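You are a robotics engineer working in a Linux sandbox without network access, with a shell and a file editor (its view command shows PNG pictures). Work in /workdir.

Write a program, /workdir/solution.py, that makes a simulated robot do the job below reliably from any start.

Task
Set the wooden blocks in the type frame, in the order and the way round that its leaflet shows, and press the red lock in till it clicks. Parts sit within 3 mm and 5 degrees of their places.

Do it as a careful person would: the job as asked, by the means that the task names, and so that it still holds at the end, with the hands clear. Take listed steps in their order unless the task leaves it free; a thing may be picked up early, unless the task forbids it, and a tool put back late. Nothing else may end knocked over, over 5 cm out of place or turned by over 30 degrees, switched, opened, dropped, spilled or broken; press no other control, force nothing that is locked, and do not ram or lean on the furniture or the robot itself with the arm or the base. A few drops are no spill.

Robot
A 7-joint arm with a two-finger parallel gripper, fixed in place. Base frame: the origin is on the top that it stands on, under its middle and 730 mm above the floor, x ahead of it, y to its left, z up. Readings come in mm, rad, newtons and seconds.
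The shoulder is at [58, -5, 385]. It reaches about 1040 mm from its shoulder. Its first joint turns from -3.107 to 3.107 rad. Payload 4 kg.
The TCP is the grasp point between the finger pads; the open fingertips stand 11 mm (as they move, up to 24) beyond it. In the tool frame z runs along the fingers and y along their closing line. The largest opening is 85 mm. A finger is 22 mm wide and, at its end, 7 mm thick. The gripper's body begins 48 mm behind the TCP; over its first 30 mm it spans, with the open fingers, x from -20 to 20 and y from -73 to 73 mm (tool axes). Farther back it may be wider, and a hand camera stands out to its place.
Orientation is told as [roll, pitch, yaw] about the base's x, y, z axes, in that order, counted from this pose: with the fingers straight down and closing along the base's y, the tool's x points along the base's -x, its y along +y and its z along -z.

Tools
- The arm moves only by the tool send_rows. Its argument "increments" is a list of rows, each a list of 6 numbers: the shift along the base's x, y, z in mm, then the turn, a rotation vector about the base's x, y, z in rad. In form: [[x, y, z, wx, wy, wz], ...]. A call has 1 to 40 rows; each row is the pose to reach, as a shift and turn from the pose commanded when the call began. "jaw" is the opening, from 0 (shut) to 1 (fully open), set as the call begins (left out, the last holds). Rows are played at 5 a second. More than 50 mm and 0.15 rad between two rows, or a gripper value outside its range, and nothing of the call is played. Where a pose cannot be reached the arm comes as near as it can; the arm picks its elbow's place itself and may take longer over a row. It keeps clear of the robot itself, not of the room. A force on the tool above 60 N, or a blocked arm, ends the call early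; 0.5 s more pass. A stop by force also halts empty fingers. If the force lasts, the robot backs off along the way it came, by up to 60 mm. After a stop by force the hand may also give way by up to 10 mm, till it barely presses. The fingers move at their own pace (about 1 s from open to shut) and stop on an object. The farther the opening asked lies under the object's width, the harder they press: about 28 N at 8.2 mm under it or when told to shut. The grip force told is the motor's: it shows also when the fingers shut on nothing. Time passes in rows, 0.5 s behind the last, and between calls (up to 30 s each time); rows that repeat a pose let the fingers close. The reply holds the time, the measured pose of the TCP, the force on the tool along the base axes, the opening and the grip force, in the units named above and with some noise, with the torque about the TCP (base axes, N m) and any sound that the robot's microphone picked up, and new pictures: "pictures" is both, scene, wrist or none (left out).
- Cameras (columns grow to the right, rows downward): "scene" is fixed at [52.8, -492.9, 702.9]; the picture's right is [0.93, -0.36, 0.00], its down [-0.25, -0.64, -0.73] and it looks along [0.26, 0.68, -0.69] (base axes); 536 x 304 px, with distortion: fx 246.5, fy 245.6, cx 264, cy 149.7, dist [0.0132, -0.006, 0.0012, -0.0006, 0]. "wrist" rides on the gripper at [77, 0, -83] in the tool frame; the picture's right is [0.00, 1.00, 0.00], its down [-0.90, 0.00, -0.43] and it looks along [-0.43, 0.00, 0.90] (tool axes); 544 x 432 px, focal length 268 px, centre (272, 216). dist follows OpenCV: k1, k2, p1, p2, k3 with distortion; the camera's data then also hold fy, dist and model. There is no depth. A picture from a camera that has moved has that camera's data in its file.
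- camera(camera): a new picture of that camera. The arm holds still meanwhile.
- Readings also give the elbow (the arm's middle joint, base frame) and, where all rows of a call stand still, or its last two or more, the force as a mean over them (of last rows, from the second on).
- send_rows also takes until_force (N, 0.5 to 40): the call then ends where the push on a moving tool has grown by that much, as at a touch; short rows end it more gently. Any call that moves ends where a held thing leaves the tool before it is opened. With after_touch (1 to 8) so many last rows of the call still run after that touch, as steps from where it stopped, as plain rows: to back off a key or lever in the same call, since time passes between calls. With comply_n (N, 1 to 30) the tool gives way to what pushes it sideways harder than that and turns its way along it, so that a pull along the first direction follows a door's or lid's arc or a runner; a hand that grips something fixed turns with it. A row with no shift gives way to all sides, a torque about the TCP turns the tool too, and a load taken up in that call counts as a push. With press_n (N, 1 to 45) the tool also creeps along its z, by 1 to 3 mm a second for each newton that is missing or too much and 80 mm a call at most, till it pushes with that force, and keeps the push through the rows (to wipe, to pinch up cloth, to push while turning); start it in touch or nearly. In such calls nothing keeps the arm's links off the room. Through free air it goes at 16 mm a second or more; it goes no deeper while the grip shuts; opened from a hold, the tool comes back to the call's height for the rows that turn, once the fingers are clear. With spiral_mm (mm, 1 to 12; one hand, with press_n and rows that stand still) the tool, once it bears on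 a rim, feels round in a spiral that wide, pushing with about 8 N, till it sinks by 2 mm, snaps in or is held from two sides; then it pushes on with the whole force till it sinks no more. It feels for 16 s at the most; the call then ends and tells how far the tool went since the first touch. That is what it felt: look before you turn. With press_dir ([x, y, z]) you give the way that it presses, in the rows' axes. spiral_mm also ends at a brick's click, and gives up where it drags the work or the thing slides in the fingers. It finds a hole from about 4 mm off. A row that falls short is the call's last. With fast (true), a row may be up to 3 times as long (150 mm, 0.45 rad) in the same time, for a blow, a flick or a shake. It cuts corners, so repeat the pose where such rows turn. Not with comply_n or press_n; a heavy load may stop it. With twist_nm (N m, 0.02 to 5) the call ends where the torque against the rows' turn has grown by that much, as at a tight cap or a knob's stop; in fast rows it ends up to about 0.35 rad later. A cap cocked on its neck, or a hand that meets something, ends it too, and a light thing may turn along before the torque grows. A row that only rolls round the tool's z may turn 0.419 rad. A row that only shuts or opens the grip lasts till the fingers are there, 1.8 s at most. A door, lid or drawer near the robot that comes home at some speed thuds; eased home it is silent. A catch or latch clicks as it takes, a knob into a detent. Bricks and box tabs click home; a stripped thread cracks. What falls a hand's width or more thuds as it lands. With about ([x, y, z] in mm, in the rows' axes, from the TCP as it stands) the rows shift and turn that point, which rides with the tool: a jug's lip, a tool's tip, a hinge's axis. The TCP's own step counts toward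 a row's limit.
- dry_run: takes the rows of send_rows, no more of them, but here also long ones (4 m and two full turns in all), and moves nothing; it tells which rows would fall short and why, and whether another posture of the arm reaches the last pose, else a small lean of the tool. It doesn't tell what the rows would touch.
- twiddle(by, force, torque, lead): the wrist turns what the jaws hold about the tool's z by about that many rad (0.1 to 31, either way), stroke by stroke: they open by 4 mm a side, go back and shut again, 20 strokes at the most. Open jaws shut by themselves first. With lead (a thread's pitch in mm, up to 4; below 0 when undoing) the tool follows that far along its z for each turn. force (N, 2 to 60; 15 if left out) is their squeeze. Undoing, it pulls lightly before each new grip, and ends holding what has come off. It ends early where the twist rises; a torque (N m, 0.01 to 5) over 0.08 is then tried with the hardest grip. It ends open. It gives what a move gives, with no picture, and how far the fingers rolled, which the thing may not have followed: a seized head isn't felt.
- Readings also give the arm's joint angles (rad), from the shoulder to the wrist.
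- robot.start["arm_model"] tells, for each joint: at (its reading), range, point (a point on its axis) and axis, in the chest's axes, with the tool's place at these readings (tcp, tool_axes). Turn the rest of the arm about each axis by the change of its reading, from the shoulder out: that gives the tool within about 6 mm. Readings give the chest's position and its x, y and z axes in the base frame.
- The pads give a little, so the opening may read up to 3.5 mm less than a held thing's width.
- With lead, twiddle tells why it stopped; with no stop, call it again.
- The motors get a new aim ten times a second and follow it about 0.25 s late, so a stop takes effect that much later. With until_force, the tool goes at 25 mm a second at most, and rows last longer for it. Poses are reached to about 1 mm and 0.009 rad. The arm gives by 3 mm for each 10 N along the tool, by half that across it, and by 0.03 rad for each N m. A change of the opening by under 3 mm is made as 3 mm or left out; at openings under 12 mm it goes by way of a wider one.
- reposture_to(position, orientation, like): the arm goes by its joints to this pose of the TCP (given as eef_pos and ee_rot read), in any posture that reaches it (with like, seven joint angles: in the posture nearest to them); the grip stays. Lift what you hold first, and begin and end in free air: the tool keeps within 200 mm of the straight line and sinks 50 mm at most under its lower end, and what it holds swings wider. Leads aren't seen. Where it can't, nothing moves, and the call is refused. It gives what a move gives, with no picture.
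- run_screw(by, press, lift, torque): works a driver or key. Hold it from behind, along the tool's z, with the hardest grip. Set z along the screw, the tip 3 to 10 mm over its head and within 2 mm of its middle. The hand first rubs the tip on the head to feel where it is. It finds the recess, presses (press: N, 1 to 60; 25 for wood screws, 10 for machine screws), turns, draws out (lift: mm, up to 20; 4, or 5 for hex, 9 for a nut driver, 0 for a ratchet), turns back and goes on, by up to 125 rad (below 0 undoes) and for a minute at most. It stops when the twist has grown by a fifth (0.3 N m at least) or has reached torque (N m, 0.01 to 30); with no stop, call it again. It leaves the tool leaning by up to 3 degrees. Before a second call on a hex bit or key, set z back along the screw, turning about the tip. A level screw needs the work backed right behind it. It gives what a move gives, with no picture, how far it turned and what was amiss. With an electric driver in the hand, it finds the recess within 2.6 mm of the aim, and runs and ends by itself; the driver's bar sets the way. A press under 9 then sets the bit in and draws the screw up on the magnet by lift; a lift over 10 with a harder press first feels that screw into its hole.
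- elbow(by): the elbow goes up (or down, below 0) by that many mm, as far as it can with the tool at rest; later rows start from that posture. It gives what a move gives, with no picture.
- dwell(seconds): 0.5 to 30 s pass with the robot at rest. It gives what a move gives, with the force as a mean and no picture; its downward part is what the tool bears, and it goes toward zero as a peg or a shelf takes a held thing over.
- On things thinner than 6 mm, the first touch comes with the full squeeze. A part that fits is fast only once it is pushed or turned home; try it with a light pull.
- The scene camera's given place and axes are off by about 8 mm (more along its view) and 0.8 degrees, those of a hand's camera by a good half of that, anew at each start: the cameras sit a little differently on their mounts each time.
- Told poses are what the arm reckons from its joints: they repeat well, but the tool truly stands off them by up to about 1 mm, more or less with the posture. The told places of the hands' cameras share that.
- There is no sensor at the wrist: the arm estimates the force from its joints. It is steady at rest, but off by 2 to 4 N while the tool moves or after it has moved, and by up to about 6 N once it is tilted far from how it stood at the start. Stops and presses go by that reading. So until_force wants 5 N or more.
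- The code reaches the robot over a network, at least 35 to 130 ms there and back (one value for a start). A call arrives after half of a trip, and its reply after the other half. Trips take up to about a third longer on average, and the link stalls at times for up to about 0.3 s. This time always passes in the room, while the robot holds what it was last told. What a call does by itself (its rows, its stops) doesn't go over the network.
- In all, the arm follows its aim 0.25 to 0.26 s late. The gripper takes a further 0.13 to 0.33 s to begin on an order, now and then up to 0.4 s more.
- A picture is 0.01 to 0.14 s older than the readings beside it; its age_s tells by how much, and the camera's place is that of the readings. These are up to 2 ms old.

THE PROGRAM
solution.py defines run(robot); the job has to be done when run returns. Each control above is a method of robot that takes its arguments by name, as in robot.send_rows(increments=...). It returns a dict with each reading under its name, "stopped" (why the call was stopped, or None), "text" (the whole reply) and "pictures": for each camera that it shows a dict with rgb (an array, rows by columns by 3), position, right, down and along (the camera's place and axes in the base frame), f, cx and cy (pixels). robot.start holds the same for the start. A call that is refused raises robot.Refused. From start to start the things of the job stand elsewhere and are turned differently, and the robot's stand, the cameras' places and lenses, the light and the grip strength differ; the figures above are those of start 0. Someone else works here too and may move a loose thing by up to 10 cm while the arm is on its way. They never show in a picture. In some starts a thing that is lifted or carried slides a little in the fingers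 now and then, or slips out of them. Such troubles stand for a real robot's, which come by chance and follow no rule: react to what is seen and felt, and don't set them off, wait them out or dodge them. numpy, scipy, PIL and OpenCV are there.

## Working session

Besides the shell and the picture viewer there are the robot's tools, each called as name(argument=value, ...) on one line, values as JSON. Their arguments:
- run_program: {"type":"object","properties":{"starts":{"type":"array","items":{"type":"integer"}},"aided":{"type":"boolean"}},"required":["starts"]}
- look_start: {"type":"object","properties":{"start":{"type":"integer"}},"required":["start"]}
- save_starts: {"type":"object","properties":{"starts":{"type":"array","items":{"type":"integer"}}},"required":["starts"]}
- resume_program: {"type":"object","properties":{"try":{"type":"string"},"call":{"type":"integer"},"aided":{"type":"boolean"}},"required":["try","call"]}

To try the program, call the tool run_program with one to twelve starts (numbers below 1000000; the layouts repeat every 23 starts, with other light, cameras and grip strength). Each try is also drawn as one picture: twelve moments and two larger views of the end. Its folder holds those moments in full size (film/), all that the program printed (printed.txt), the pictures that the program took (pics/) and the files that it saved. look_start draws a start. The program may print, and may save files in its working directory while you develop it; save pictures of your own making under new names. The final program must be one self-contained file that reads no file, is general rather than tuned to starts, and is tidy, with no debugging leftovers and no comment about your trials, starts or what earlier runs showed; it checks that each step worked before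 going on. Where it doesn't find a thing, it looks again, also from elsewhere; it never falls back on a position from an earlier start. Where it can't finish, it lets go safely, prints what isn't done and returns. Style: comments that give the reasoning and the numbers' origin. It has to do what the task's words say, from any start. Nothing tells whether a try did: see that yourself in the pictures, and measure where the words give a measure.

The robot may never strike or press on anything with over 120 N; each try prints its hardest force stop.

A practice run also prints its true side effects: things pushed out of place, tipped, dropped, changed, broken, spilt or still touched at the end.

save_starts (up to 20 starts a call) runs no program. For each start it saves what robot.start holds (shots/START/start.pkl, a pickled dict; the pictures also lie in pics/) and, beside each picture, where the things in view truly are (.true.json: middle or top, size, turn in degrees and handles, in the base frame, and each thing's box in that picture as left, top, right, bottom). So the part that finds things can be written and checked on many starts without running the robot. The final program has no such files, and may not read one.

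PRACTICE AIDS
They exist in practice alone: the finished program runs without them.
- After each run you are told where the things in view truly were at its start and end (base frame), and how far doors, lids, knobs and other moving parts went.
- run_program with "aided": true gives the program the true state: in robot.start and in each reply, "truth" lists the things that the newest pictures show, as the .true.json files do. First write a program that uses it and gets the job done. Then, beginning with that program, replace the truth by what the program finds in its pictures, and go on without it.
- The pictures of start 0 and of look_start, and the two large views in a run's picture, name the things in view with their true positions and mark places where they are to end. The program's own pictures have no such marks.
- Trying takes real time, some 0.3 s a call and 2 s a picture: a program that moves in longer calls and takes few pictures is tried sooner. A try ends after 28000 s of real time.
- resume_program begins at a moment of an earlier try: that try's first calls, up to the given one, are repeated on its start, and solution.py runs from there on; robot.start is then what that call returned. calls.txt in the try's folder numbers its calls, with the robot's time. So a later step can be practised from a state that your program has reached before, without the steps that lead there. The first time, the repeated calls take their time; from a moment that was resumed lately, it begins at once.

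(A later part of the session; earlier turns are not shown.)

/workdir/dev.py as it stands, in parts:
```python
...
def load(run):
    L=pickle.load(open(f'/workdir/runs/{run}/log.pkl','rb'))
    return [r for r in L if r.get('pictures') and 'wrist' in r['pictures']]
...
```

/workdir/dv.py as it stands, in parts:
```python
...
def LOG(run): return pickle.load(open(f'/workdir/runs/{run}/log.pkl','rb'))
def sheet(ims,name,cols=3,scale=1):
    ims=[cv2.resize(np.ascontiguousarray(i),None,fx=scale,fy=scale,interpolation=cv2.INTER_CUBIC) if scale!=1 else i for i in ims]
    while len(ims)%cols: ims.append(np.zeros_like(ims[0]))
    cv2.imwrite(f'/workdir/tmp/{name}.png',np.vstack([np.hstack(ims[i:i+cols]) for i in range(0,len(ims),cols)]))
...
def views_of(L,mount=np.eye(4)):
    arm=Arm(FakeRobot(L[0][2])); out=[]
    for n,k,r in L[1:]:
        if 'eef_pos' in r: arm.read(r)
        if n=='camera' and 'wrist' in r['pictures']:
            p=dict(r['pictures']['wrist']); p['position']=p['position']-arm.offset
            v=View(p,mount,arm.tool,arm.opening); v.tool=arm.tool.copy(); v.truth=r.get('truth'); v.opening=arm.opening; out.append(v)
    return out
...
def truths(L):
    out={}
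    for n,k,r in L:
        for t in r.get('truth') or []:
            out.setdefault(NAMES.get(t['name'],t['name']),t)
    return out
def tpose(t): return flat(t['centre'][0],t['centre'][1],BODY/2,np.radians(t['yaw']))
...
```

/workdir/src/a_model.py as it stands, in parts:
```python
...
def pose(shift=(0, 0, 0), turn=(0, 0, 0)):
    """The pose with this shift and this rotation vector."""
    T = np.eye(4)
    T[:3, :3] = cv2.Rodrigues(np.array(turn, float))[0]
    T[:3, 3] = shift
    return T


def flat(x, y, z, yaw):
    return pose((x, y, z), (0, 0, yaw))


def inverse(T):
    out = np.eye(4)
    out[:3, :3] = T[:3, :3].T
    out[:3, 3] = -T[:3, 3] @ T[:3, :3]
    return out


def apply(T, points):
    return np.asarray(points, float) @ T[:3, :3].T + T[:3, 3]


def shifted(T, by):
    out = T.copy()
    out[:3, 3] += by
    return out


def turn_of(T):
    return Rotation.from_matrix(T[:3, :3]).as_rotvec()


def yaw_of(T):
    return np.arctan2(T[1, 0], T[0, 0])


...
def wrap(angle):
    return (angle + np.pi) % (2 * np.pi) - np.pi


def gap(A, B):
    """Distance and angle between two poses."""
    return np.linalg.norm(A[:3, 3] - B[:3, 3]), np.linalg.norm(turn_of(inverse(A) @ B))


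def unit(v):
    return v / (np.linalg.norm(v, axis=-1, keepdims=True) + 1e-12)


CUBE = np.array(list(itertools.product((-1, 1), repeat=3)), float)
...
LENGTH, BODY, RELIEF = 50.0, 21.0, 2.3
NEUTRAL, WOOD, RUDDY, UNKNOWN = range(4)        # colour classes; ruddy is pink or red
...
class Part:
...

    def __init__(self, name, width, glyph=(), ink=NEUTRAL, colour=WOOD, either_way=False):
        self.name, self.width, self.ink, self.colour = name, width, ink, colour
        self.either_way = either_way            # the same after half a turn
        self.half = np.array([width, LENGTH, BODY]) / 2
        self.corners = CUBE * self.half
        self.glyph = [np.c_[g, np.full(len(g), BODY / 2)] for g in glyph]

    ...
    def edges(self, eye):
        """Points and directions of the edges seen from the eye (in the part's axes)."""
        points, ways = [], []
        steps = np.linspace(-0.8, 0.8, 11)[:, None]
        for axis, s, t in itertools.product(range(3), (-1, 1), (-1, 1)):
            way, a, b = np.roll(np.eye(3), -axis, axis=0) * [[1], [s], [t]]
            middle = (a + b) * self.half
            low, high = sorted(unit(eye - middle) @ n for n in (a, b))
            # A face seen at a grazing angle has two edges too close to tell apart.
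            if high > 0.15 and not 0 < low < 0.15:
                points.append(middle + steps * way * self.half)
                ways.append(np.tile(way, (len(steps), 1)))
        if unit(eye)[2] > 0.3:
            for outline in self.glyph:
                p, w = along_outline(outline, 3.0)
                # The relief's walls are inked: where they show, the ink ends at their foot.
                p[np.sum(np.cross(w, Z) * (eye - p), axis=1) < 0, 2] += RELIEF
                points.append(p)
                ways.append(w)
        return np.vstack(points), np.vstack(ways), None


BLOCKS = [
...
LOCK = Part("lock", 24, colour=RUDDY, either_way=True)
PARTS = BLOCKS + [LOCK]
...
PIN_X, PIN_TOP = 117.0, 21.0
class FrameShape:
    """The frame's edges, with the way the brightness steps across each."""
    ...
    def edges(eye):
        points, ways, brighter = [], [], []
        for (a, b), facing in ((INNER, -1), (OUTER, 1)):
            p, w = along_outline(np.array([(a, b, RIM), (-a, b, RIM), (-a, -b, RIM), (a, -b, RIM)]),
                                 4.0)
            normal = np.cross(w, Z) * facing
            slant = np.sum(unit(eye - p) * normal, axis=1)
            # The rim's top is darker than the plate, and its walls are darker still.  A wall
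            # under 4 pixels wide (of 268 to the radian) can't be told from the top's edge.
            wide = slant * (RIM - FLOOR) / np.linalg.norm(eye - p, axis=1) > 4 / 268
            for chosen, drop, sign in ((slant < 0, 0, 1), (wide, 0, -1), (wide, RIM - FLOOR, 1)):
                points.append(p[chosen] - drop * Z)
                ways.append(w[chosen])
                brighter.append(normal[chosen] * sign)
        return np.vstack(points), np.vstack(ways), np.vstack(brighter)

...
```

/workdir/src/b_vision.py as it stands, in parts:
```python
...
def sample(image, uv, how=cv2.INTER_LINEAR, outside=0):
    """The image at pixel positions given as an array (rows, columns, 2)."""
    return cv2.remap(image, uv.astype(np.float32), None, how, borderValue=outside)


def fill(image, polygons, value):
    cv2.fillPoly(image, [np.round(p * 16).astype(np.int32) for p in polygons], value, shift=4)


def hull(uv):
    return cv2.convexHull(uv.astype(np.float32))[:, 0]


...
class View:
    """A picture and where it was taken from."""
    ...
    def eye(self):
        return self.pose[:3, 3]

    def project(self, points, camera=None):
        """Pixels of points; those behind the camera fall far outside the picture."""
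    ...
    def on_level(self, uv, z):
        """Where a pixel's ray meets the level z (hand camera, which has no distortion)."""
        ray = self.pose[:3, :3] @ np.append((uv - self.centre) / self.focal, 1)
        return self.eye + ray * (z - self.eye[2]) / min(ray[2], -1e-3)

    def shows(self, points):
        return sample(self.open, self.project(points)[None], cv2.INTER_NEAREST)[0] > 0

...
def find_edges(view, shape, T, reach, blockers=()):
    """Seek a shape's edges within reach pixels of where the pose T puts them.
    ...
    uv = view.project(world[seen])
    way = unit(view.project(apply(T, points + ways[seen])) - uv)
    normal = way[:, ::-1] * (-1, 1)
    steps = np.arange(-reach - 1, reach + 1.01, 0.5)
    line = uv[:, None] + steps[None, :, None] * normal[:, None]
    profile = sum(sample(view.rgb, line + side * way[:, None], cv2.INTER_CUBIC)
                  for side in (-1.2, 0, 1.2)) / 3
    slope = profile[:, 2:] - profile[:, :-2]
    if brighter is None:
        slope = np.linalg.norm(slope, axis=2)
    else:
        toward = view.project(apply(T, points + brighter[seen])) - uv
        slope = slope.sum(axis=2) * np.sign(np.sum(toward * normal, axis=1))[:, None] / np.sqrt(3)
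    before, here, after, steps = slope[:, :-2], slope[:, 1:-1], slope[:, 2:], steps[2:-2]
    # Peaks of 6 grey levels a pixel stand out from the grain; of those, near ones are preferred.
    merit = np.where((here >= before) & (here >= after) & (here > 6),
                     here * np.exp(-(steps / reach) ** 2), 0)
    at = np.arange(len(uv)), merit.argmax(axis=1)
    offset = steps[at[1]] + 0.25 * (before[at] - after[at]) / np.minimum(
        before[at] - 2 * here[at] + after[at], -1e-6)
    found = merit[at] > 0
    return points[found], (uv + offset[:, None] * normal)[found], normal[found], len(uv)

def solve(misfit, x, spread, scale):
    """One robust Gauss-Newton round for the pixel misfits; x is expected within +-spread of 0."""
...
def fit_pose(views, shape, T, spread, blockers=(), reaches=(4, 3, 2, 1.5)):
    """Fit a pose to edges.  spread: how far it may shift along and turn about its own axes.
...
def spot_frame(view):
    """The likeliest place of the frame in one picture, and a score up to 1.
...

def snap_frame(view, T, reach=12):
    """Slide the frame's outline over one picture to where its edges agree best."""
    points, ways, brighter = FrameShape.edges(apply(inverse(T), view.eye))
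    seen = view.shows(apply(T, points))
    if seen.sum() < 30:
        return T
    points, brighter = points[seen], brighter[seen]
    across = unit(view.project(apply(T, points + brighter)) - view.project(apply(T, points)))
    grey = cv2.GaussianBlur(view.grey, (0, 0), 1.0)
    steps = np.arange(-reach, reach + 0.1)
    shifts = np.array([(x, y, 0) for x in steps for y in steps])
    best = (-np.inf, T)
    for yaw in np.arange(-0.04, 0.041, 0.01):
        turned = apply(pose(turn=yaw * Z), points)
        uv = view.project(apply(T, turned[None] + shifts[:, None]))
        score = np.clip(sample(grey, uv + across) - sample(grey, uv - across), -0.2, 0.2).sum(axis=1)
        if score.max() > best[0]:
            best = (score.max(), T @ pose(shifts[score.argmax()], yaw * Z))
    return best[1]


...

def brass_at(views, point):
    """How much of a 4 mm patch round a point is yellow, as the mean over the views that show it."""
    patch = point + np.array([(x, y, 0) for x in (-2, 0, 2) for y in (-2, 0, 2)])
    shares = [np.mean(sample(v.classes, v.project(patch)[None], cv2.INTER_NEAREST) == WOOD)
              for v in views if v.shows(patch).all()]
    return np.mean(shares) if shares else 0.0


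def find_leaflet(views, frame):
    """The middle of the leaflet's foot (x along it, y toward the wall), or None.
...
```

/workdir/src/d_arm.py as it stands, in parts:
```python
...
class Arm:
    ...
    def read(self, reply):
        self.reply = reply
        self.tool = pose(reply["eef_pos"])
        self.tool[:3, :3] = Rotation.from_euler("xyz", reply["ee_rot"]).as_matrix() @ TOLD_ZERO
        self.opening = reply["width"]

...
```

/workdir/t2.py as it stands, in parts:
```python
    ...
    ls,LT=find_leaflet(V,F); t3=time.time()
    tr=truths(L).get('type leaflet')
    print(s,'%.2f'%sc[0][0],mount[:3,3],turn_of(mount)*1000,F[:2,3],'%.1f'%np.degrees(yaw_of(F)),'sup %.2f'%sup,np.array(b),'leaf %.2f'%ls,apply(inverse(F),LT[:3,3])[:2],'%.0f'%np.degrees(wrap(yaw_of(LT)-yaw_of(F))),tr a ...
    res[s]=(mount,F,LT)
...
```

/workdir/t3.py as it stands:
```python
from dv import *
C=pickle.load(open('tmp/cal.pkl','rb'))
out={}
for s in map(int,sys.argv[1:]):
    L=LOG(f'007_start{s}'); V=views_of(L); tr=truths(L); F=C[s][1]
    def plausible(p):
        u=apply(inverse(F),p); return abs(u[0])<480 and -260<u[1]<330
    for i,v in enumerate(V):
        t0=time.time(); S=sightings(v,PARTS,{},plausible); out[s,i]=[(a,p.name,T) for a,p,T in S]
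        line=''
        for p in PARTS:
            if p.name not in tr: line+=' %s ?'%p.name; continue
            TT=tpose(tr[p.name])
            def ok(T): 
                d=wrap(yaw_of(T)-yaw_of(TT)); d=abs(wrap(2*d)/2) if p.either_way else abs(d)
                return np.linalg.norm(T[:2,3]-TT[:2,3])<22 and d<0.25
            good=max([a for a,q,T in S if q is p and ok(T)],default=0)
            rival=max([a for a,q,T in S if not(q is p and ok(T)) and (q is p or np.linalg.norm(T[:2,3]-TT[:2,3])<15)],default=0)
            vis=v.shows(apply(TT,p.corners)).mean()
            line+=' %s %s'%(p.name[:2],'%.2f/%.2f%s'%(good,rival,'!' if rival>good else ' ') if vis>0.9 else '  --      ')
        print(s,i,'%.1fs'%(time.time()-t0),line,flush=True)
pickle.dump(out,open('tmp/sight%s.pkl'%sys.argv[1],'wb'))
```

```bash
cd /workdir; python3 -c "
from dv import *
ims=[]
pal=np.array([(128,128,128),(60,180,230),(120,30,230),(0,0,0)],np.uint8)
for s,i in ((2,1),(4,1),(6,0),(7,0)):
    L=LOG(f'007_start{s}'); v=views_of(L)[i]; tr=truths(L)
    for n in 'TNIRP':
        c=v.project(tpose(tr[n])[:3,3]); 
        cut=lambda im: cv2.getRectSubPix(im,(64,64),tuple(map(float,c)))
        ims+= [cv2.resize(cut(v.rgb[:,:,::-1].astype(np.uint8)),None,fx=2.5,fy=2.5,interpolation=cv2.INTER_NEAREST),cv2.resize(cut(pal[v.classes]),None,fx=2.5,fy=2.5,interpolation=cv2.INTER_NEAREST)]
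sheet(ims,'a',10)
"
```

```text
(no output)
```

View /workdir/tmp/a.png

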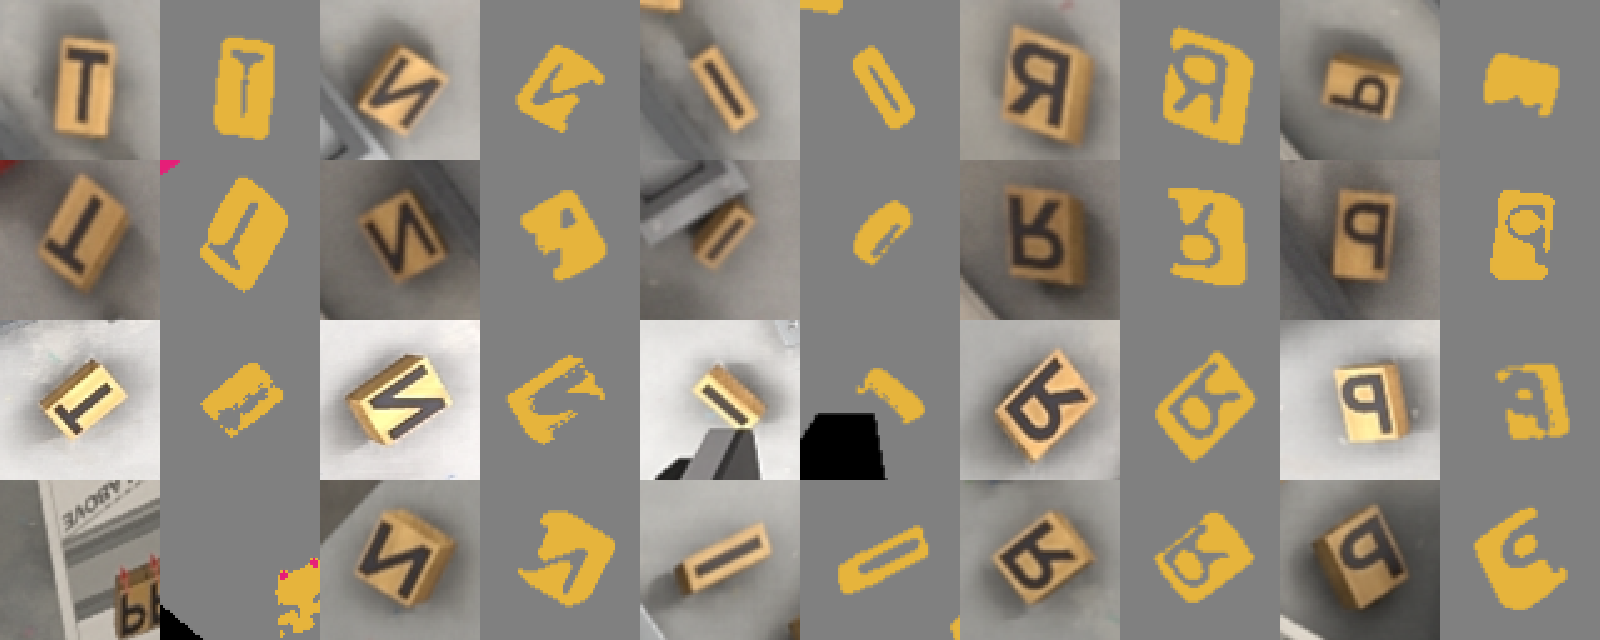

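```bash
cd /workdir; cat > src/c_parts.py <<'E'

# ---------------------------------------------------------------- finding the parts

def correlate(window, template):
    return cv2.matchTemplate(window, template, cv2.TM_CCORR)


class Patch:
    """A square of a view round a point, against which likenesses of parts are slid.

    The camera smears colour but keeps brightness sharp.  So colour tells a part's
    silhouette, and green, in which black and pink ink are both dark, tells its glyph.
    """

    PITCH = 1.25    # mm to a patch pixel: a letter's 7.5 mm stroke is six pixels wide
    BORDER = 3      # pixels of bare ground expected round a part

    def __init__(self, view, classes, point, radius):
        self.view = view
        depth = max(40.0, (point - view.eye) @ view.pose[:3, 2])
        self.zoom = depth / view.focal[0] / self.PITCH
        n = int(radius / self.PITCH)
        self.corner = view.project(point) - n / self.zoom
        grid = np.dstack(np.meshgrid(np.arange(2 * n), np.arange(2 * n))) / self.zoom + self.corner
        self.classes = sample(self.split(classes), grid)
        self.seen = self.classes.sum(axis=2)
        self.green = sample(view.rgb[..., 1], grid) / 255

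    @staticmethod
    def split(classes):
        return np.eye(4, 3, dtype=np.float32)[classes]

    def match(self, part, T, slide, hidden_below=0.0):
        """Slide the part's likeness by up to that many mm; gives the best score (to 1) and pose."""
        def pixels(points):
            return (self.view.project(points) - self.corner) * self.zoom

        corners = apply(T, part.corners)
        outline = hull(pixels(corners))
        low = np.floor(outline.min(axis=0)).astype(int) - self.BORDER
        size = np.ceil(outline.max(axis=0)).astype(int) + self.BORDER + 1 - low
        n = int(slide / self.PITCH)
        first, last = np.maximum(low - n, 0), np.clip(low + size + n, 0, len(self.seen))
        if np.any(last - first < size):
            return 0.0, T
        window = np.s_[first[1]:last[1], first[0]:last[0]]
        seen, green = self.seen[window], self.green[window]
        drawn = np.full(size[::-1], UNKNOWN, np.uint8)
        cv2.polylines(drawn, [np.round((outline - low) * 16).astype(np.int32)], True, NEUTRAL,
                      2 * self.BORDER - 1, shift=4)
        fill(drawn, [outline - low], UNKNOWN)
        top = hull(pixels(corners[1::2])) - low
        corners[:, 2] = np.maximum(corners[:, 2], hidden_below)
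        fill(drawn, [hull(pixels(corners)) - low], part.colour)
        glyph = 1.0
        if part.glyph and unit(apply(inverse(T), self.view.eye) - BODY / 2 * Z)[2] > 0.2:
            face, ink = np.zeros((2, *drawn.shape), np.uint8)
            fill(face, [top], 1)
            face = cv2.erode(face, np.ones((2, 2), np.uint8), anchor=(1, 1))
            for height in (0, RELIEF):
                fill(ink, [pixels(apply(T, g + height * Z)) - low for g in part.glyph], 1)
            drawn[ink > 0] = part.ink
            glyph = self.ink_contrast(seen, green, np.float32(face), np.float32(ink & face))
        expected = np.float32(drawn != UNKNOWN)
        # A part may be hidden by a third at no loss.
        silhouette = (correlate(self.classes[window], self.split(drawn))
                      / np.maximum(correlate(seen, expected), 0.67 * expected.sum()))
        score = silhouette * (0.4 + 0.6 * glyph)
        row, column = np.unravel_index(score.argmax(), score.shape)
        by = (first + (column, row) - low) / self.zoom
        middle = self.view.on_level(self.view.project(T[:3, 3]) + by, T[2, 3])
        return float(score[row, column]), shifted(T, middle - T[:3, 3])

    @staticmethod
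    def ink_contrast(seen, green, face, ink):
        """The correlation of ink with darkness over the visible pixels of the face."""
        n = correlate(seen, face) + 1
        inked, mean = correlate(seen, ink) / n, correlate(seen * green, face) / n
        variance = np.maximum(correlate(seen * green ** 2, face) / n - mean ** 2, 1e-4)
        return (inked * mean - correlate(seen * green, ink) / n) / np.sqrt(
            variance * np.maximum(inked * (1 - inked), 0.1))

    def climb(self, part, T, free=False, hidden_below=0.0, slide=8):
        """Improve a match by turning the part about the vertical; if free, by tilt and height too."""
        best = self.match(part, T, slide, hidden_below)
        for size in (0.5, 0.2):
            for _ in range(8):
                start = best
                for sign, change in itertools.product((size, -size), range(4 if free else 1)):
                    T = best[1].copy()
                    if change < 3:
                        T[:3, :3] = pose(turn=0.2 * sign * (Z, X, Y)[change])[:3, :3] @ T[:3, :3]
                    else:
                        T[:3, 3] += 10 * sign * unit(self.view.eye - T[:3, 3])
                    tried = self.match(part, T, 4, hidden_below)
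                    if tried[0] > best[0] + 0.001:
                        best = tried
                if best is start:
                    break
        return best


def without(view, known):
    """The view's classes, with the parts at these poses blanked out."""
    classes = view.classes.copy()
    for part, T in known.items():
        fill(classes, [hull(view.project(apply(T, CUBE * (part.half + (0.7, 0.7, 1.5)))))], UNKNOWN)
    return classes


def blobs(view, classes):
    """Coloured patches no smaller than half the smallest block, as (outline from above, ruddy share)."""
    coloured = ((classes == WOOD) | (classes == RUDDY)).astype(np.uint8)
    joined = cv2.morphologyEx(coloured, cv2.MORPH_CLOSE, np.ones((5, 5), np.uint8))
    count, labels = cv2.connectedComponents(cv2.morphologyEx(joined, cv2.MORPH_OPEN, np.ones((3, 3))))
    for label in range(1, count):
        rows, columns = np.nonzero(labels == label)
        if len(rows) < 40:
            continue
        outline = np.array([view.on_level(uv, BODY / 2) for uv in hull(np.c_[columns, rows])])
        if cv2.contourArea(outline[:, :2].astype(np.float32)) > 450:
            yield outline, np.mean(classes[rows, columns] == RUDDY)


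def could_be(part, ruddy):
    """Whether a blob with this share of pink or red can hold the part."""
    if part is LOCK:
        return ruddy > 0.25
    return ruddy < 0.8 and (part.ink != RUDDY or ruddy > 0.02)


UPRIGHT = [np.eye(4)]
TUMBLED = [pose(turn=k * np.pi / 2 * axis) for k, axis in ((1, Y), (-1, Y), (1, X), (-1, X), (2, X))]


def sightings(view, parts, known, plausible, ways=UPRIGHT):
    """Every good match of these parts to the view's blobs, as (score, part, pose)."""
    classes, found = without(view, known), []
    for outline, ruddy in blobs(view, classes):
        middle = (outline.min(axis=0) + outline.max(axis=0)) / 2
        radius = np.linalg.norm(outline - middle, axis=1).max()
        if radius > 110 or not plausible(middle):
            continue
        patch = Patch(view, classes, middle, radius + 55)
        for part, way in itertools.product(parts, ways):
            if not could_be(part, ruddy):
                continue
            height = np.abs(way[2, :3]) @ part.half
            tried = [patch.match(part, flat(*middle[:2], height, yaw) @ way, max(10, radius - 20))
                     for yaw in np.arange(0, np.pi * (2 - part.either_way), np.pi / 10)]
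            for score, T in sorted(tried, key=lambda t: -t[0])[:2]:
                if score > 0.5:
                    score, T = patch.climb(part, T)
                    found.append((score, part, T))
    return found
E
sed -i 's/ink=NEUTRAL, colour=WOOD/ink=UNKNOWN, colour=WOOD/' src/a_model.py
export OMP_NUM_THREADS=1 OPENBLAS_NUM_THREADS=1; (python3 t3.py 2 4 5 > tmp/o1 &  python3 t3.py 6 7 9 > tmp/o2; wait); cat tmp/o1 tmp/o2
```

```text
2 0 6.1s  dr   --       T 0.79/0.59  N 0.81/0.54  I 0.78/0.62  R 0.76/0.70  P 0.77/0.70  le   --       lo 0.93/0.60 
2 1 5.9s  dr   --       T 0.83/0.56  N 0.79/0.56  I 0.82/0.66  R 0.81/0.71  P 0.81/0.71  le 0.81/0.75  lo 0.95/0.59 
2 2 6.1s  dr 0.83/0.72  T 0.81/0.56  N 0.78/0.58  I 0.77/0.65  R 0.83/0.70  P 0.81/0.70  le 0.81/0.75  lo 0.95/0.93 
2 3 3.3s  dr   --       T 0.84/0.59  N 0.81/0.59  I 0.76/0.59  R   --       P   --       le 0.82/0.77  lo   --      
2 4 3.3s  dr   --       T   --       N 0.83/0.57  I 0.87/0.59  R   --       P   --       le 0.84/0.75  lo   --      
2 5 4.8s  dr   --       T 0.83/0.68  N   --       I 0.84/0.62  R   --       P 0.84/0.67  le   --       lo 0.93/0.00 
4 0 8.2s  dr 0.79/0.71  T 0.81/0.61  N 0.81/0.71  I 0.76/0.64  R 0.79/0.69  P 0.80/0.69  le 0.79/0.74  lo 0.94/0.58 
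4 1 6.9s  dr   --       T 0.83/0.61  N 0.77/0.56  I 0.69/0.61  R 0.79/0.71  P 0.81/0.71  le 0.82/0.73  lo   --      
4 2 7.3s  dr 0.78/0.69  T 0.80/0.64  N 0.76/0.56  I 0.78/0.64  R 0.73/0.71  P 0.80/0.71  le 0.85/0.74  lo   --      
4 3 6.3s  dr 0.79/0.59  T   --       N 0.76/0.61  I   --       R   --       P 0.80/0.69  le   --       lo   --      
4 4 4.2s  dr   --       T   --       N 0.79/0.61  I   --       R   --       P 0.85/0.66  le 0.84/0.78  lo   --      
4 5 4.8s  dr 0.82/0.72  T   --       N 0.82/0.53  I 0.74/0.61  R   --       P 0.81/0.62  le 0.79/0.76  lo   --      
5 0 5.5s  dr 0.82/0.69  T 0.84/0.63  N 0.81/0.00  I 0.82/0.63  R 0.77/0.70  P 0.80/0.70  le 0.86/0.75  lo 0.94/0.00 
5 1 4.4s  dr   --       T 0.85/0.63  N 0.83/0.00  I 0.79/0.63  R 0.82/0.69  P 0.83/0.69  le 0.86/0.75  lo   --      
5 2 8.2s  dr 0.84/0.72  T 0.79/0.65  N 0.82/0.00  I 0.78/0.65  R 0.82/0.70  P 0.85/0.70  le 0.86/0.74  lo   --      
5 3 5.4s  dr   --       T 0.81/0.71  N 0.89/0.63  I 0.81/0.71  R   --       P 0.86/0.72  le   --       lo   --      
5 4 3.9s  dr   --       T   --       N 0.85/0.00  I 0.82/0.61  R   --       P   --       le   --       lo   --      
5 5 4.5s  dr   --       T   --       N 0.80/0.61  I 0.87/0.61  R   --       P   --       le   --       lo   --      
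6 0 5.0s  dr 0.77/0.70  T 0.75/0.58  N 0.68/0.57  I 0.64/0.58  R 0.80/0.71  P 0.70/0.71! le 0.75/0.70  lo 0.91/0.00 
6 1 5.9s  dr 0.81/0.70  T 0.79/0.58  N   --       I 0.70/0.58  R 0.80/0.70  P 0.72/0.70  le 0.79/0.70  lo   --      
6 2 6.1s  dr 0.78/0.68  T 0.72/0.53  N 0.57/0.00  I 0.68/0.57  R 0.73/0.69  P 0.76/0.69  le 0.79/0.68  lo 0.91/0.89 
6 3 4.1s  dr 0.77/0.54  T 0.76/0.58  N   --       I   --       R 0.72/0.69  P   --       le   --       lo   --      
6 4 3.6s  dr 0.81/0.72  T   --       N   --       I   --       R 0.79/0.70  P 0.68/0.70! le 0.81/0.72  lo   --      
6 5 3.7s  dr   --       T   --       N   --       I   --       R   --       P   --       le 0.77/0.72  lo   --      
7 0 9.9s  dr 0.81/0.67  T 0.00/0.00  N 0.82/0.58  I 0.72/0.59  R 0.79/0.73  P 0.76/0.73  le 0.83/0.75  lo   --      
7 1 8.9s  dr 0.80/0.70  T 0.00/0.00  N   --       I 0.60/0.54  R 0.77/0.71  P 0.74/0.71  le 0.82/0.73  lo   --      
7 2 8.8s  dr 0.77/0.70  T   --       N 0.79/0.57  I 0.66/0.60  R 0.76/0.71  P 0.76/0.71  le 0.80/0.75  lo 0.94/0.00 
7 3 5.0s  dr   --       T   --       N   --       I 0.73/0.63  R   --       P   --       le 0.82/0.76  lo   --      
7 4 6.2s  dr   --       T   --       N   --       I   --       R   --       P 0.76/0.63  le 0.81/0.74  lo   --      
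7 5 6.0s  dr   --       T   --       N   --       I   --       R 0.80/0.75  P   --       le   --       lo   --      
9 0 4.8s  dr 0.88/0.50  T   --       N 0.80/0.00  I 0.83/0.59  R 0.81/0.72  P 0.80/0.72  le   --       lo 0.95/0.56 
9 1 6.0s  dr 0.87/0.00  T 0.84/0.66  N 0.80/0.00  I 0.81/0.66  R 0.84/0.73  P 0.82/0.73  le   --       lo 0.94/0.84 
9 2 6.4s  dr 0.82/0.69  T 0.83/0.64  N 0.77/0.00  I 0.79/0.64  R 0.85/0.68  P 0.80/0.68  le 0.81/0.72  lo 0.94/0.85 
9 3 4.8s  dr 0.86/0.53  T   --       N 0.84/0.00  I 0.81/0.58  R 0.86/0.67  P   --       le   --       lo 0.94/0.00 
9 4 5.3s  dr 0.88/0.51  T   --       N   --       I 0.85/0.71  R 0.83/0.73  P 0.85/0.73  le   --       lo 0.95/0.00 
9 5 3.5s  dr   --       T   --       N 0.82/0.51  I 0.88/0.64  R 0.84/0.72  P   --       le   --       lo   --      
```

```bash
cd /workdir; python3 - <<'E'
s=open('src/a_model.py').read()
s=s.replace('''        """Points and directions of the edges seen from the eye (in the part's axes)."""
        points, ways = [], []
''','''        """The edges seen from the eye: points, directions, and the brighter side if it is known."""
        points, ways, brighter = [], [], []
''')
s=s.replace('''                ways.append(np.tile(way, (len(steps), 1)))
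''','''                ways.append(np.tile(way, (len(steps), 1)))
                brighter.append(np.zeros((len(steps), 3)))
''')
s=s.replace('''                ways.append(w)
        return np.vstack(points), np.vstack(ways), None
''','''                ways.append(w)
                brighter.append(np.cross(w, Z))
        return np.vstack(points), np.vstack(ways), np.vstack(brighter)
''')
s=s.replace('''# under 4 pixels wide (of 268 to the radian) can't be told from the top's edge.''','''# under 1.5 pixels wide (of 268 to the radian) is lost in the blur.''').replace('> 4 / 268','> 1.5 / 268')
open('src/a_model.py','w').write(s)

s=open('src/b_vision.py').read()
s=s.replace('''    if brighter is None:
        slope = np.linalg.norm(slope, axis=2)
    else:
        toward = view.project(apply(T, points + brighter[seen])) - uv
        slope = slope.sum(axis=2) * np.sign(np.sum(toward * normal, axis=1))[:, None] / np.sqrt(3)
''','''    toward = view.project(apply(T, points + brighter[seen])) - uv
    signed = slope.sum(axis=2) * np.sign(np.sum(toward * normal, axis=1))[:, None] / np.sqrt(3)
    slope = np.where(brighter[seen].any(axis=1)[:, None], signed, np.linalg.norm(slope, axis=2))
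''')
i=s.index('def snap_frame'); j=s.index('def brass_at')
s=s[:i]+'''def snap_frame(views, T):
    """Slide the frame's outline over calibrated views to where its edges agree best."""
    for reach, step, turn in ((24, 2.0, 0.02), (3, 1.0, 0.005)):
        steps = np.arange(-reach, reach + 0.1, step)
        shifts = np.array([(x, y, 0) for x in steps for y in steps])
        yaws = turn * np.arange(-4, 5)
        score = np.zeros((len(yaws), len(shifts)))
        for view in views:
            points, _, brighter = FrameShape.edges(apply(inverse(T), view.eye))
            seen = view.shows(apply(T, points))
            if not seen.any():
                continue
            points, brighter = points[seen], brighter[seen]
            across = unit(view.project(apply(T, points + brighter)) - view.project(apply(T, points)))
            grey = cv2.GaussianBlur(view.grey, (0, 0), 0.8)
            for row, yaw in zip(score, yaws):
                uv = view.project(apply(T, apply(pose(turn=yaw * Z), points) + shifts[:, None]))
                row += np.clip(sample(grey, uv + across) - sample(grey, uv - across), -0.2, 0.2).sum(1)
        i, j = np.unravel_index(score.argmax(), score.shape)
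        T = T @ pose(shifts[j], yaws[i] * Z)
    return T


def calibrate(views, things, mount, reaches, guesses=None):
    """Fit the camera's true seat on the hand, and the poses of things on the bench, to the views.

    guesses[view, thing] is where that view alone puts the thing; if given, only those count.
    Gives the correction to the told camera pose, the poses, and the share of edges that fit.
    """
    x = np.r_[mount[:3, 3], turn_of(mount), np.zeros(3 * len(things))]
    # The seat is told to be off by about 5 mm and 0.5 degrees.
    spread = np.array([5, 5, 5, 0.01, 0.01, 0.01] + [20, 20, 0.2] * len(things))

    def unpack(x):
        return pose(x[:3], x[3:6]), {thing: T @ flat(dx, dy, 0, yaw) for (thing, T), (dx, dy, yaw)
                                     in zip(things.items(), x[6:].reshape(-1, 3))}

    def misfit(x):
        mount, poses = unpack(x)
        return np.concatenate([np.sum((v.project(apply(poses[thing], p), v.told @ mount) - uv) * n, 1)
                               for (v, thing), (p, uv, n, _) in found.items()])

    for reach in reaches:
        near = guesses or {(v, thing): T for v in views for thing, T in unpack(x)[1].items()}
        found = {key: find_edges(*key, T, reach) for key, T in near.items()}
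        x, rest = solve(misfit, x, spread, reach / 4)
        if not guesses:
            for view in views:
                view.pose = view.told @ unpack(x)[0]
    for view in views:
        view.pose = view.told @ unpack(x)[0]
    return *unpack(x), np.sum(np.abs(rest) < 1) / max(1, sum(f[3] for f in found.values()))


'''+s[j:]
open('src/b_vision.py','w').write(s)

s=open('src/c_parts.py').read()
s+='''

def rematch(view, part, T, slide, others={}):
    """Score and pose of a part near where it is believed to be; None if the view doesn't show it."""
    if view.shows(apply(T, part.corners)).mean() < 0.7:
        return None
    return Patch(view, without(view, others), T[:3, 3], slide + 55).climb(part, T, slide=slide)


def seek(views, parts, known, plausible, ways=UPRIGHT):
    """Poses of those of the parts that the views show."""
    found = [s for view in views for s in sightings(view, parts, known, plausible, ways)]
    rated = []
    for _, part, T in sorted(found, key=lambda s: -s[0]):
        if not any(p is part and gap(T, U)[0] < 20 and gap(T, U)[1] < 0.3 for _, p, U in rated):
            scores = [m[0] for m in (rematch(v, part, T, 16, known) for v in views) if m]
            # What one view alone shows may be a drawing on the leaflet, so it counts for less.
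            best_two = (sorted(scores, reverse=True) + [0.6, 0.6])[:2]
            rated.append((np.mean(best_two), part, T))
    poses = {}
    for score, part, T in sorted(rated, key=lambda s: -s[0]):
        if score > 0.62 and part not in poses and all(gap(T, U)[0] > 18 for U in poses.values()):
            poses[part] = T
    return poses
'''
open('src/c_parts.py','w').write(s)
E
cat > t4.py <<'E'
from dv import *
C=pickle.load(open('tmp/cal.pkl','rb'))
for s in map(int,sys.argv[1:]):
    L=LOG(f'007_start{s}'); V=views_of(L); tr=truths(L); t0=time.time()
    F=spot_frame(View(L[0][2]['pictures']['scene']))[1]
    def plausible(p):
        u=apply(inverse(F),p); return abs(u[0])<450 and abs(u[1])<300
    P=seek(V[:3],PARTS,{},plausible); t1=time.time()
    G={}
    for v in V:
        for p,T in P.items():
            m=rematch(v,p,T,16)
            if m and m[0]>0.62: G[v,p]=fit_pose([v],p,m[1],np.array([3,3,3,.01,.01,.1]),reaches=(2,2))[0]
    m1,P,sup1=calibrate(V,P,np.eye(4),(2,2),G)
    F=snap_frame(V,F)
    mount,Q,sup=calibrate(V,{**P,FrameShape:F},m1,(2,2,1.5,1.5)); F=Q.pop(FrameShape); t2=time.time()
    mf,Qf,supf=calibrate(V,{FrameShape:F},mount,(1.5,1.5))
    for v in V: v.pose=v.told@mount
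    b=[brass_at(V,apply(F,(k*PIN_X,0,PIN_TOP-2))) for k in (1,-1)]
    if b[1]>b[0]: F=F@pose(turn=np.pi*Z)
    print(s,'mount',m1[:3,3],mount[:3,3],mf[:3,3],turn_of(mount)*1000,'F',F[:2,3],'%.1f'%np.degrees(yaw_of(F)),'sup %.2f %.2f %.2f'%(sup1,sup,supf),np.array(b),'t %.0f %.0f'%(t1-t0,t2-t1))
    print('    ',' '.join('%s %s'%(p.name,'--' if p not in Q else '?' if p.name not in tr else '%.1f,%.1f,%.0f'%(*(Q[p][:2,3]-tr[p.name]['centre'][:2]),np.degrees(wrap(yaw_of(Q[p])-np.radians(tr[p.name]['yaw']))))) for p in PARTS),flush=True)
    pickle.dump((mount,F,{p.name:T for p,T in Q.items()}),open(f'tmp/cal{s}.pkl','wb'))
E
export OMP_NUM_THREADS=1 OPENBLAS_NUM_THREADS=1; (python3 t4.py 0 1 2 3 4 5 > tmp/o1 2>&1 &  python3 t4.py 6 7 8 9 10 11 > tmp/o2 2>&1; wait); cat tmp/o1 tmp/o2
```

```text
0 mount [-2.05 -1.    4.96] [-2.09 -0.93  5.09] [-2.43 -0.74  4.96] [9.68 1.61 4.99] F [334.68 102.43] 44.5 sup 0.96 0.96 0.94 [1. 0.] t 23 4
     drop -0.6,-1.0,-1 T -0.7,0.7,-1 N 0.8,-2.2,-180 I -2.8,0.6,-2 R 0.5,-1.3,0 P -3.8,-0.7,-1 leaf -2.6,0.0,-1 lock -1.4,-0.2,-180
1 mount [ 4.46 -1.29 -0.83] [ 4.38 -1.51 -0.68] [ 4.29 -1.91 -0.53] [-1.69  2.91  2.78] F [335.18 102.68] 45.0 sup 0.96 0.94 0.88 [1. 0.] t 17 5
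     drop -0.4,0.0,-0 T 0.3,-0.1,0 N -0.3,-0.4,-180 I -1.2,-0.4,-0 R -0.5,-0.7,0 P -- leaf 0.3,-0.3,-0 lock -1.0,-0.5,0
2 mount [-3.39 -4.34 -5.64] [-3.47 -4.24 -5.62] [-3.72 -4.02 -5.62] [-1.83  2.24 -2.14] F [ 359.3  -214.23] -0.3 sup 0.95 0.94 0.91 [1. 0.] t 21 4
     drop 0.0,-0.3,0 T -0.1,-0.5,0 N -1.4,1.5,180 I -0.5,0.3,-1 R 1.0,0.2,-1 P -0.1,1.7,-0 leaf -2.1,1.8,-0 lock 0.4,0.7,-1
3 mount [-1.42  3.09  5.03] [-1.32  3.24  5.02] [-1.14  3.31  5.02] [-0.96  2.96 -0.72] F [340.4  315.46] -179.9 sup 0.95 0.96 0.95 [0. 1.] t 22 4
     drop 0.5,0.9,-0 T -0.2,0.0,1 N -0.6,1.0,0 I 1.0,1.1,-179 R 0.5,0.2,1 P 1.6,1.2,1 leaf 0.6,1.7,0 lock -0.3,0.9,-0
4 mount [-0.71  0.8  -6.5 ] [-0.69  0.86 -6.64] [-0.37  0.69 -6.74] [-7.82 -3.34  0.61] F [371.03  67.29] 45.0 sup 0.93 0.93 0.92 [1. 0.] t 30 5
     drop 1.3,-0.2,1 T 1.1,0.9,-0 N -0.6,0.4,-180 I -0.5,-1.0,-179 R 0.3,1.0,-1 P -0.1,-0.1,-0 leaf 0.2,-0.8,0 lock 0.5,1.0,-180
5 mount [ 0.84  0.03 -0.44] [ 0.89 -0.07 -0.06] [ 0.81 -0.08 -0.07] [-9.47  0.35  7.34] F [370.96 139.05] 45.1 sup 0.96 0.95 0.91 [1. 0.] t 15 4
     drop -0.1,2.1,0 T -0.8,1.5,0 N -0.4,1.3,-180 I -0.8,0.0,-179 R 0.4,1.4,0 P 0.5,0.7,0 leaf -1.1,0.7,-0 lock -1.3,2.5,-180
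6 mount [ -3.87  -0.25 -11.57] [ -4.26  -1.47 -11.49] [ -4.9   -1.91 -11.4 ] [-2.38 -1.8   6.85] F [264.65 309.73] 89.7 sup 0.92 0.92 0.91 [0.98 0.  ] t 20 5
     drop 0.1,0.1,-0 T 0.3,-0.6,-0 N 0.3,-0.4,180 I -1.7,-1.2,179 R -0.6,1.0,0 P -2.1,-0.3,0 leaf -0.5,-1.5,0 lock 0.2,-1.7,-0
7 mount [-1.87  2.36 -4.47] [-2.04  2.31 -4.77] [-1.88  2.25 -5.18] [-0.37  2.29  0.24] F [406.03 102.79] 45.0 sup 0.92 0.93 0.89 [1. 0.] t 30 3
     drop -0.5,0.2,-0 T -- N -0.4,0.5,-1 I -1.6,0.2,-180 R -0.2,-0.0,-1 P -1.3,-0.4,1 leaf -0.7,0.2,-0 lock 141.8,90.9,23
8 mount [-0.9   0.72 -2.52] [-0.82  0.58 -2.14] [-0.63  0.54 -1.94] [-1.86  6.2  -8.26] F [339.58 315.54] -179.8 sup 0.97 0.97 0.95 [0.   0.98] t 23 5
     drop -1.3,1.3,0 T -2.1,0.7,-0 N -1.1,0.9,-180 I -0.0,0.8,-179 R -0.0,1.1,1 P -1.0,1.9,0 leaf -0.8,1.2,0 lock -1.2,0.5,1
9 mount [ 3.52  1.3  -0.31] [ 3.56  1.35 -0.06] [3.53 1.62 0.06] [-3.8  -0.44 10.05] F [339.52 314.89] 180.0 sup 0.97 0.98 0.96 [0. 1.] t 24 3
     drop -1.0,0.1,0 T -1.5,-0.1,-0 N -0.4,0.5,-0 I 0.0,0.7,0 R -0.5,-0.8,0 P -0.3,-0.1,0 leaf 0.4,-0.4,0 lock -0.9,-0.0,180
10 mount [-0.43 -4.51  1.53] [-0.46 -4.57  1.21] [-0.53 -4.62  1.11] [-3.7  -0.73 -1.32] F [371.76  68.25] 44.6 sup 0.96 0.97 0.95 [1. 0.] t 20 5
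     drop 1.4,-0.9,-1 T 1.0,-0.4,-0 N 0.6,-0.8,-1 I 0.4,2.2,179 R 2.6,1.5,-1 P -0.1,0.2,-1 leaf -0.3,0.8,-0 lock 1.4,1.7,-180
11 mount [-1.46  1.02  3.44] [-1.46  0.89  3.8 ] [-1.4   0.89  3.89] [ 1.6  -2.05  0.05] F [407.53 102.51] 45.3 sup 0.94 0.96 0.96 [1. 0.] t 21 4
     drop 0.8,1.2,1 T 1.7,2.0,-0 N 1.6,-0.3,180 I 0.6,-0.6,1 R 1.2,1.6,0 P 1.6,-1.6,0 leaf 1.3,-0.7,0 lock 1.2,0.5,-180
```

```bash
cd /workdir; cat > t5.py <<'E'
from dv import *
ims=[];maps=[]
for s in range(12):
    L=LOG(f'007_start{s}'); m,F,Q=pickle.load(open(f'tmp/cal{s}.pkl','rb')); V=views_of(L,m); tr=truths(L).get('type leaflet')
    ls,LT=find_leaflet(V[:3],F)
    print(s,'leaf %.2f'%ls,apply(inverse(F),LT[:3,3])[:2],'%.0f'%np.degrees(wrap(yaw_of(LT)-yaw_of(F))),tr and (apply(inverse(F),tr['centre'])[:2],tr['size'],np.degrees(wrap(np.radians(tr['yaw'])-yaw_of(F))),apply(inverse(LT),tr['centre'])[:2]))
    xs,ys=np.arange(-600,600,2.4),np.arange(450,-300,-2.4)
    grid=np.stack(np.broadcast_arrays(xs[None,:],ys[:,None],0.0),-1)
    acc=[]
    for v in V[:3]:
        uv=v.project(apply(F,grid)); im=sample(v.rgb,uv); im[sample(v.open,uv,cv2.INTER_NEAREST)==0]=np.nan; acc.append(im)
    im=np.nan_to_num(np.nanmean(acc,0))[:,:,::-1].astype(np.uint8).copy()
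    a,b=[tuple(int(k) for k in ((p[0]+600)/2.4,(450-p[1])/2.4)) for p in apply(inverse(F)@LT,[(-210,0,0),(210,0,0)])]
    cv2.line(im,a,b,(0,255,0),1); cv2.putText(im,str(s),(5,25),0,0.8,(0,255,255),2); maps.append(im)
sheet(maps,'a',3)
E
python3 t5.py 2>/dev/null
```

```text
0 leaf 1.00 [110.4  150.64] 11 (array([ 91.3 , 242.05]), [420.0, 193.0, 265.0], np.float64(11.464613804780328), array([-2.12, 93.35]))
1 leaf 0.94 [102.96 244.95] -3 (array([ 94.28, 337.6 ]), [420.0, 193.0, 265.0], np.float64(-4.0239873454551764), array([-13.52,  92.08]))
2 leaf 1.00 [ 63.23 191.63] -4 (array([ 71.22, 284.61]), [420.0, 193.0, 265.0], np.float64(-3.7021923779475925), array([ 0.67, 93.32]))
3 leaf 1.00 [-112.49  205.81] 4 (array([-113.08,  299.66]), [420.0, 193.0, 265.0], np.float64(4.899019476907752), array([ 6.78, 93.61]))
4 leaf 1.00 [ 95.59 163.23] 3 (array([ 90.49, 258.54]), [420.0, 193.0, 265.0], np.float64(2.954612483943391), array([-0.1 , 95.45]))
5 leaf 0.94 [103.6  258.59] -6 (array([113.26, 348.27]), [420.0, 193.0, 265.0], np.float64(-5.137530486577173), array([ 0.23, 90.2 ]))
6 leaf 0.71 [322.08 240.01] -7 None
7 leaf 0.44 [-99.89 295.15] -11 (array([ 23.47, 160.69]), [420.0, 193.0, 265.0], np.float64(0.9961132938900851), array([ 145.8 , -109.73]))
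8 leaf 1.00 [-128.  184.] 0 (array([-125.59,  280.92]), [420.0, 193.0, 265.0], np.float64(-0.17025275918783653), array([ 2.41, 96.92]))
9 leaf 1.00 [-124.81  190.09] -6 (array([-110.69,  283.81]), [420.0, 193.0, 265.0], np.float64(-5.958470400006522), array([ 4.25, 94.69]))
10 leaf 1.00 [ 95.25 191.26] 9 (array([ 68.84, 280.14]), [420.0, 193.0, 265.0], np.float64(9.382576697627098), array([-12.19,  91.92]))
11 leaf 1.00 [ 97.33 198.92] -6 (array([110.37, 294.31]), [420.0, 193.0, 265.0], np.float64(-6.292507683185568), array([ 3.  , 96.24]))
```

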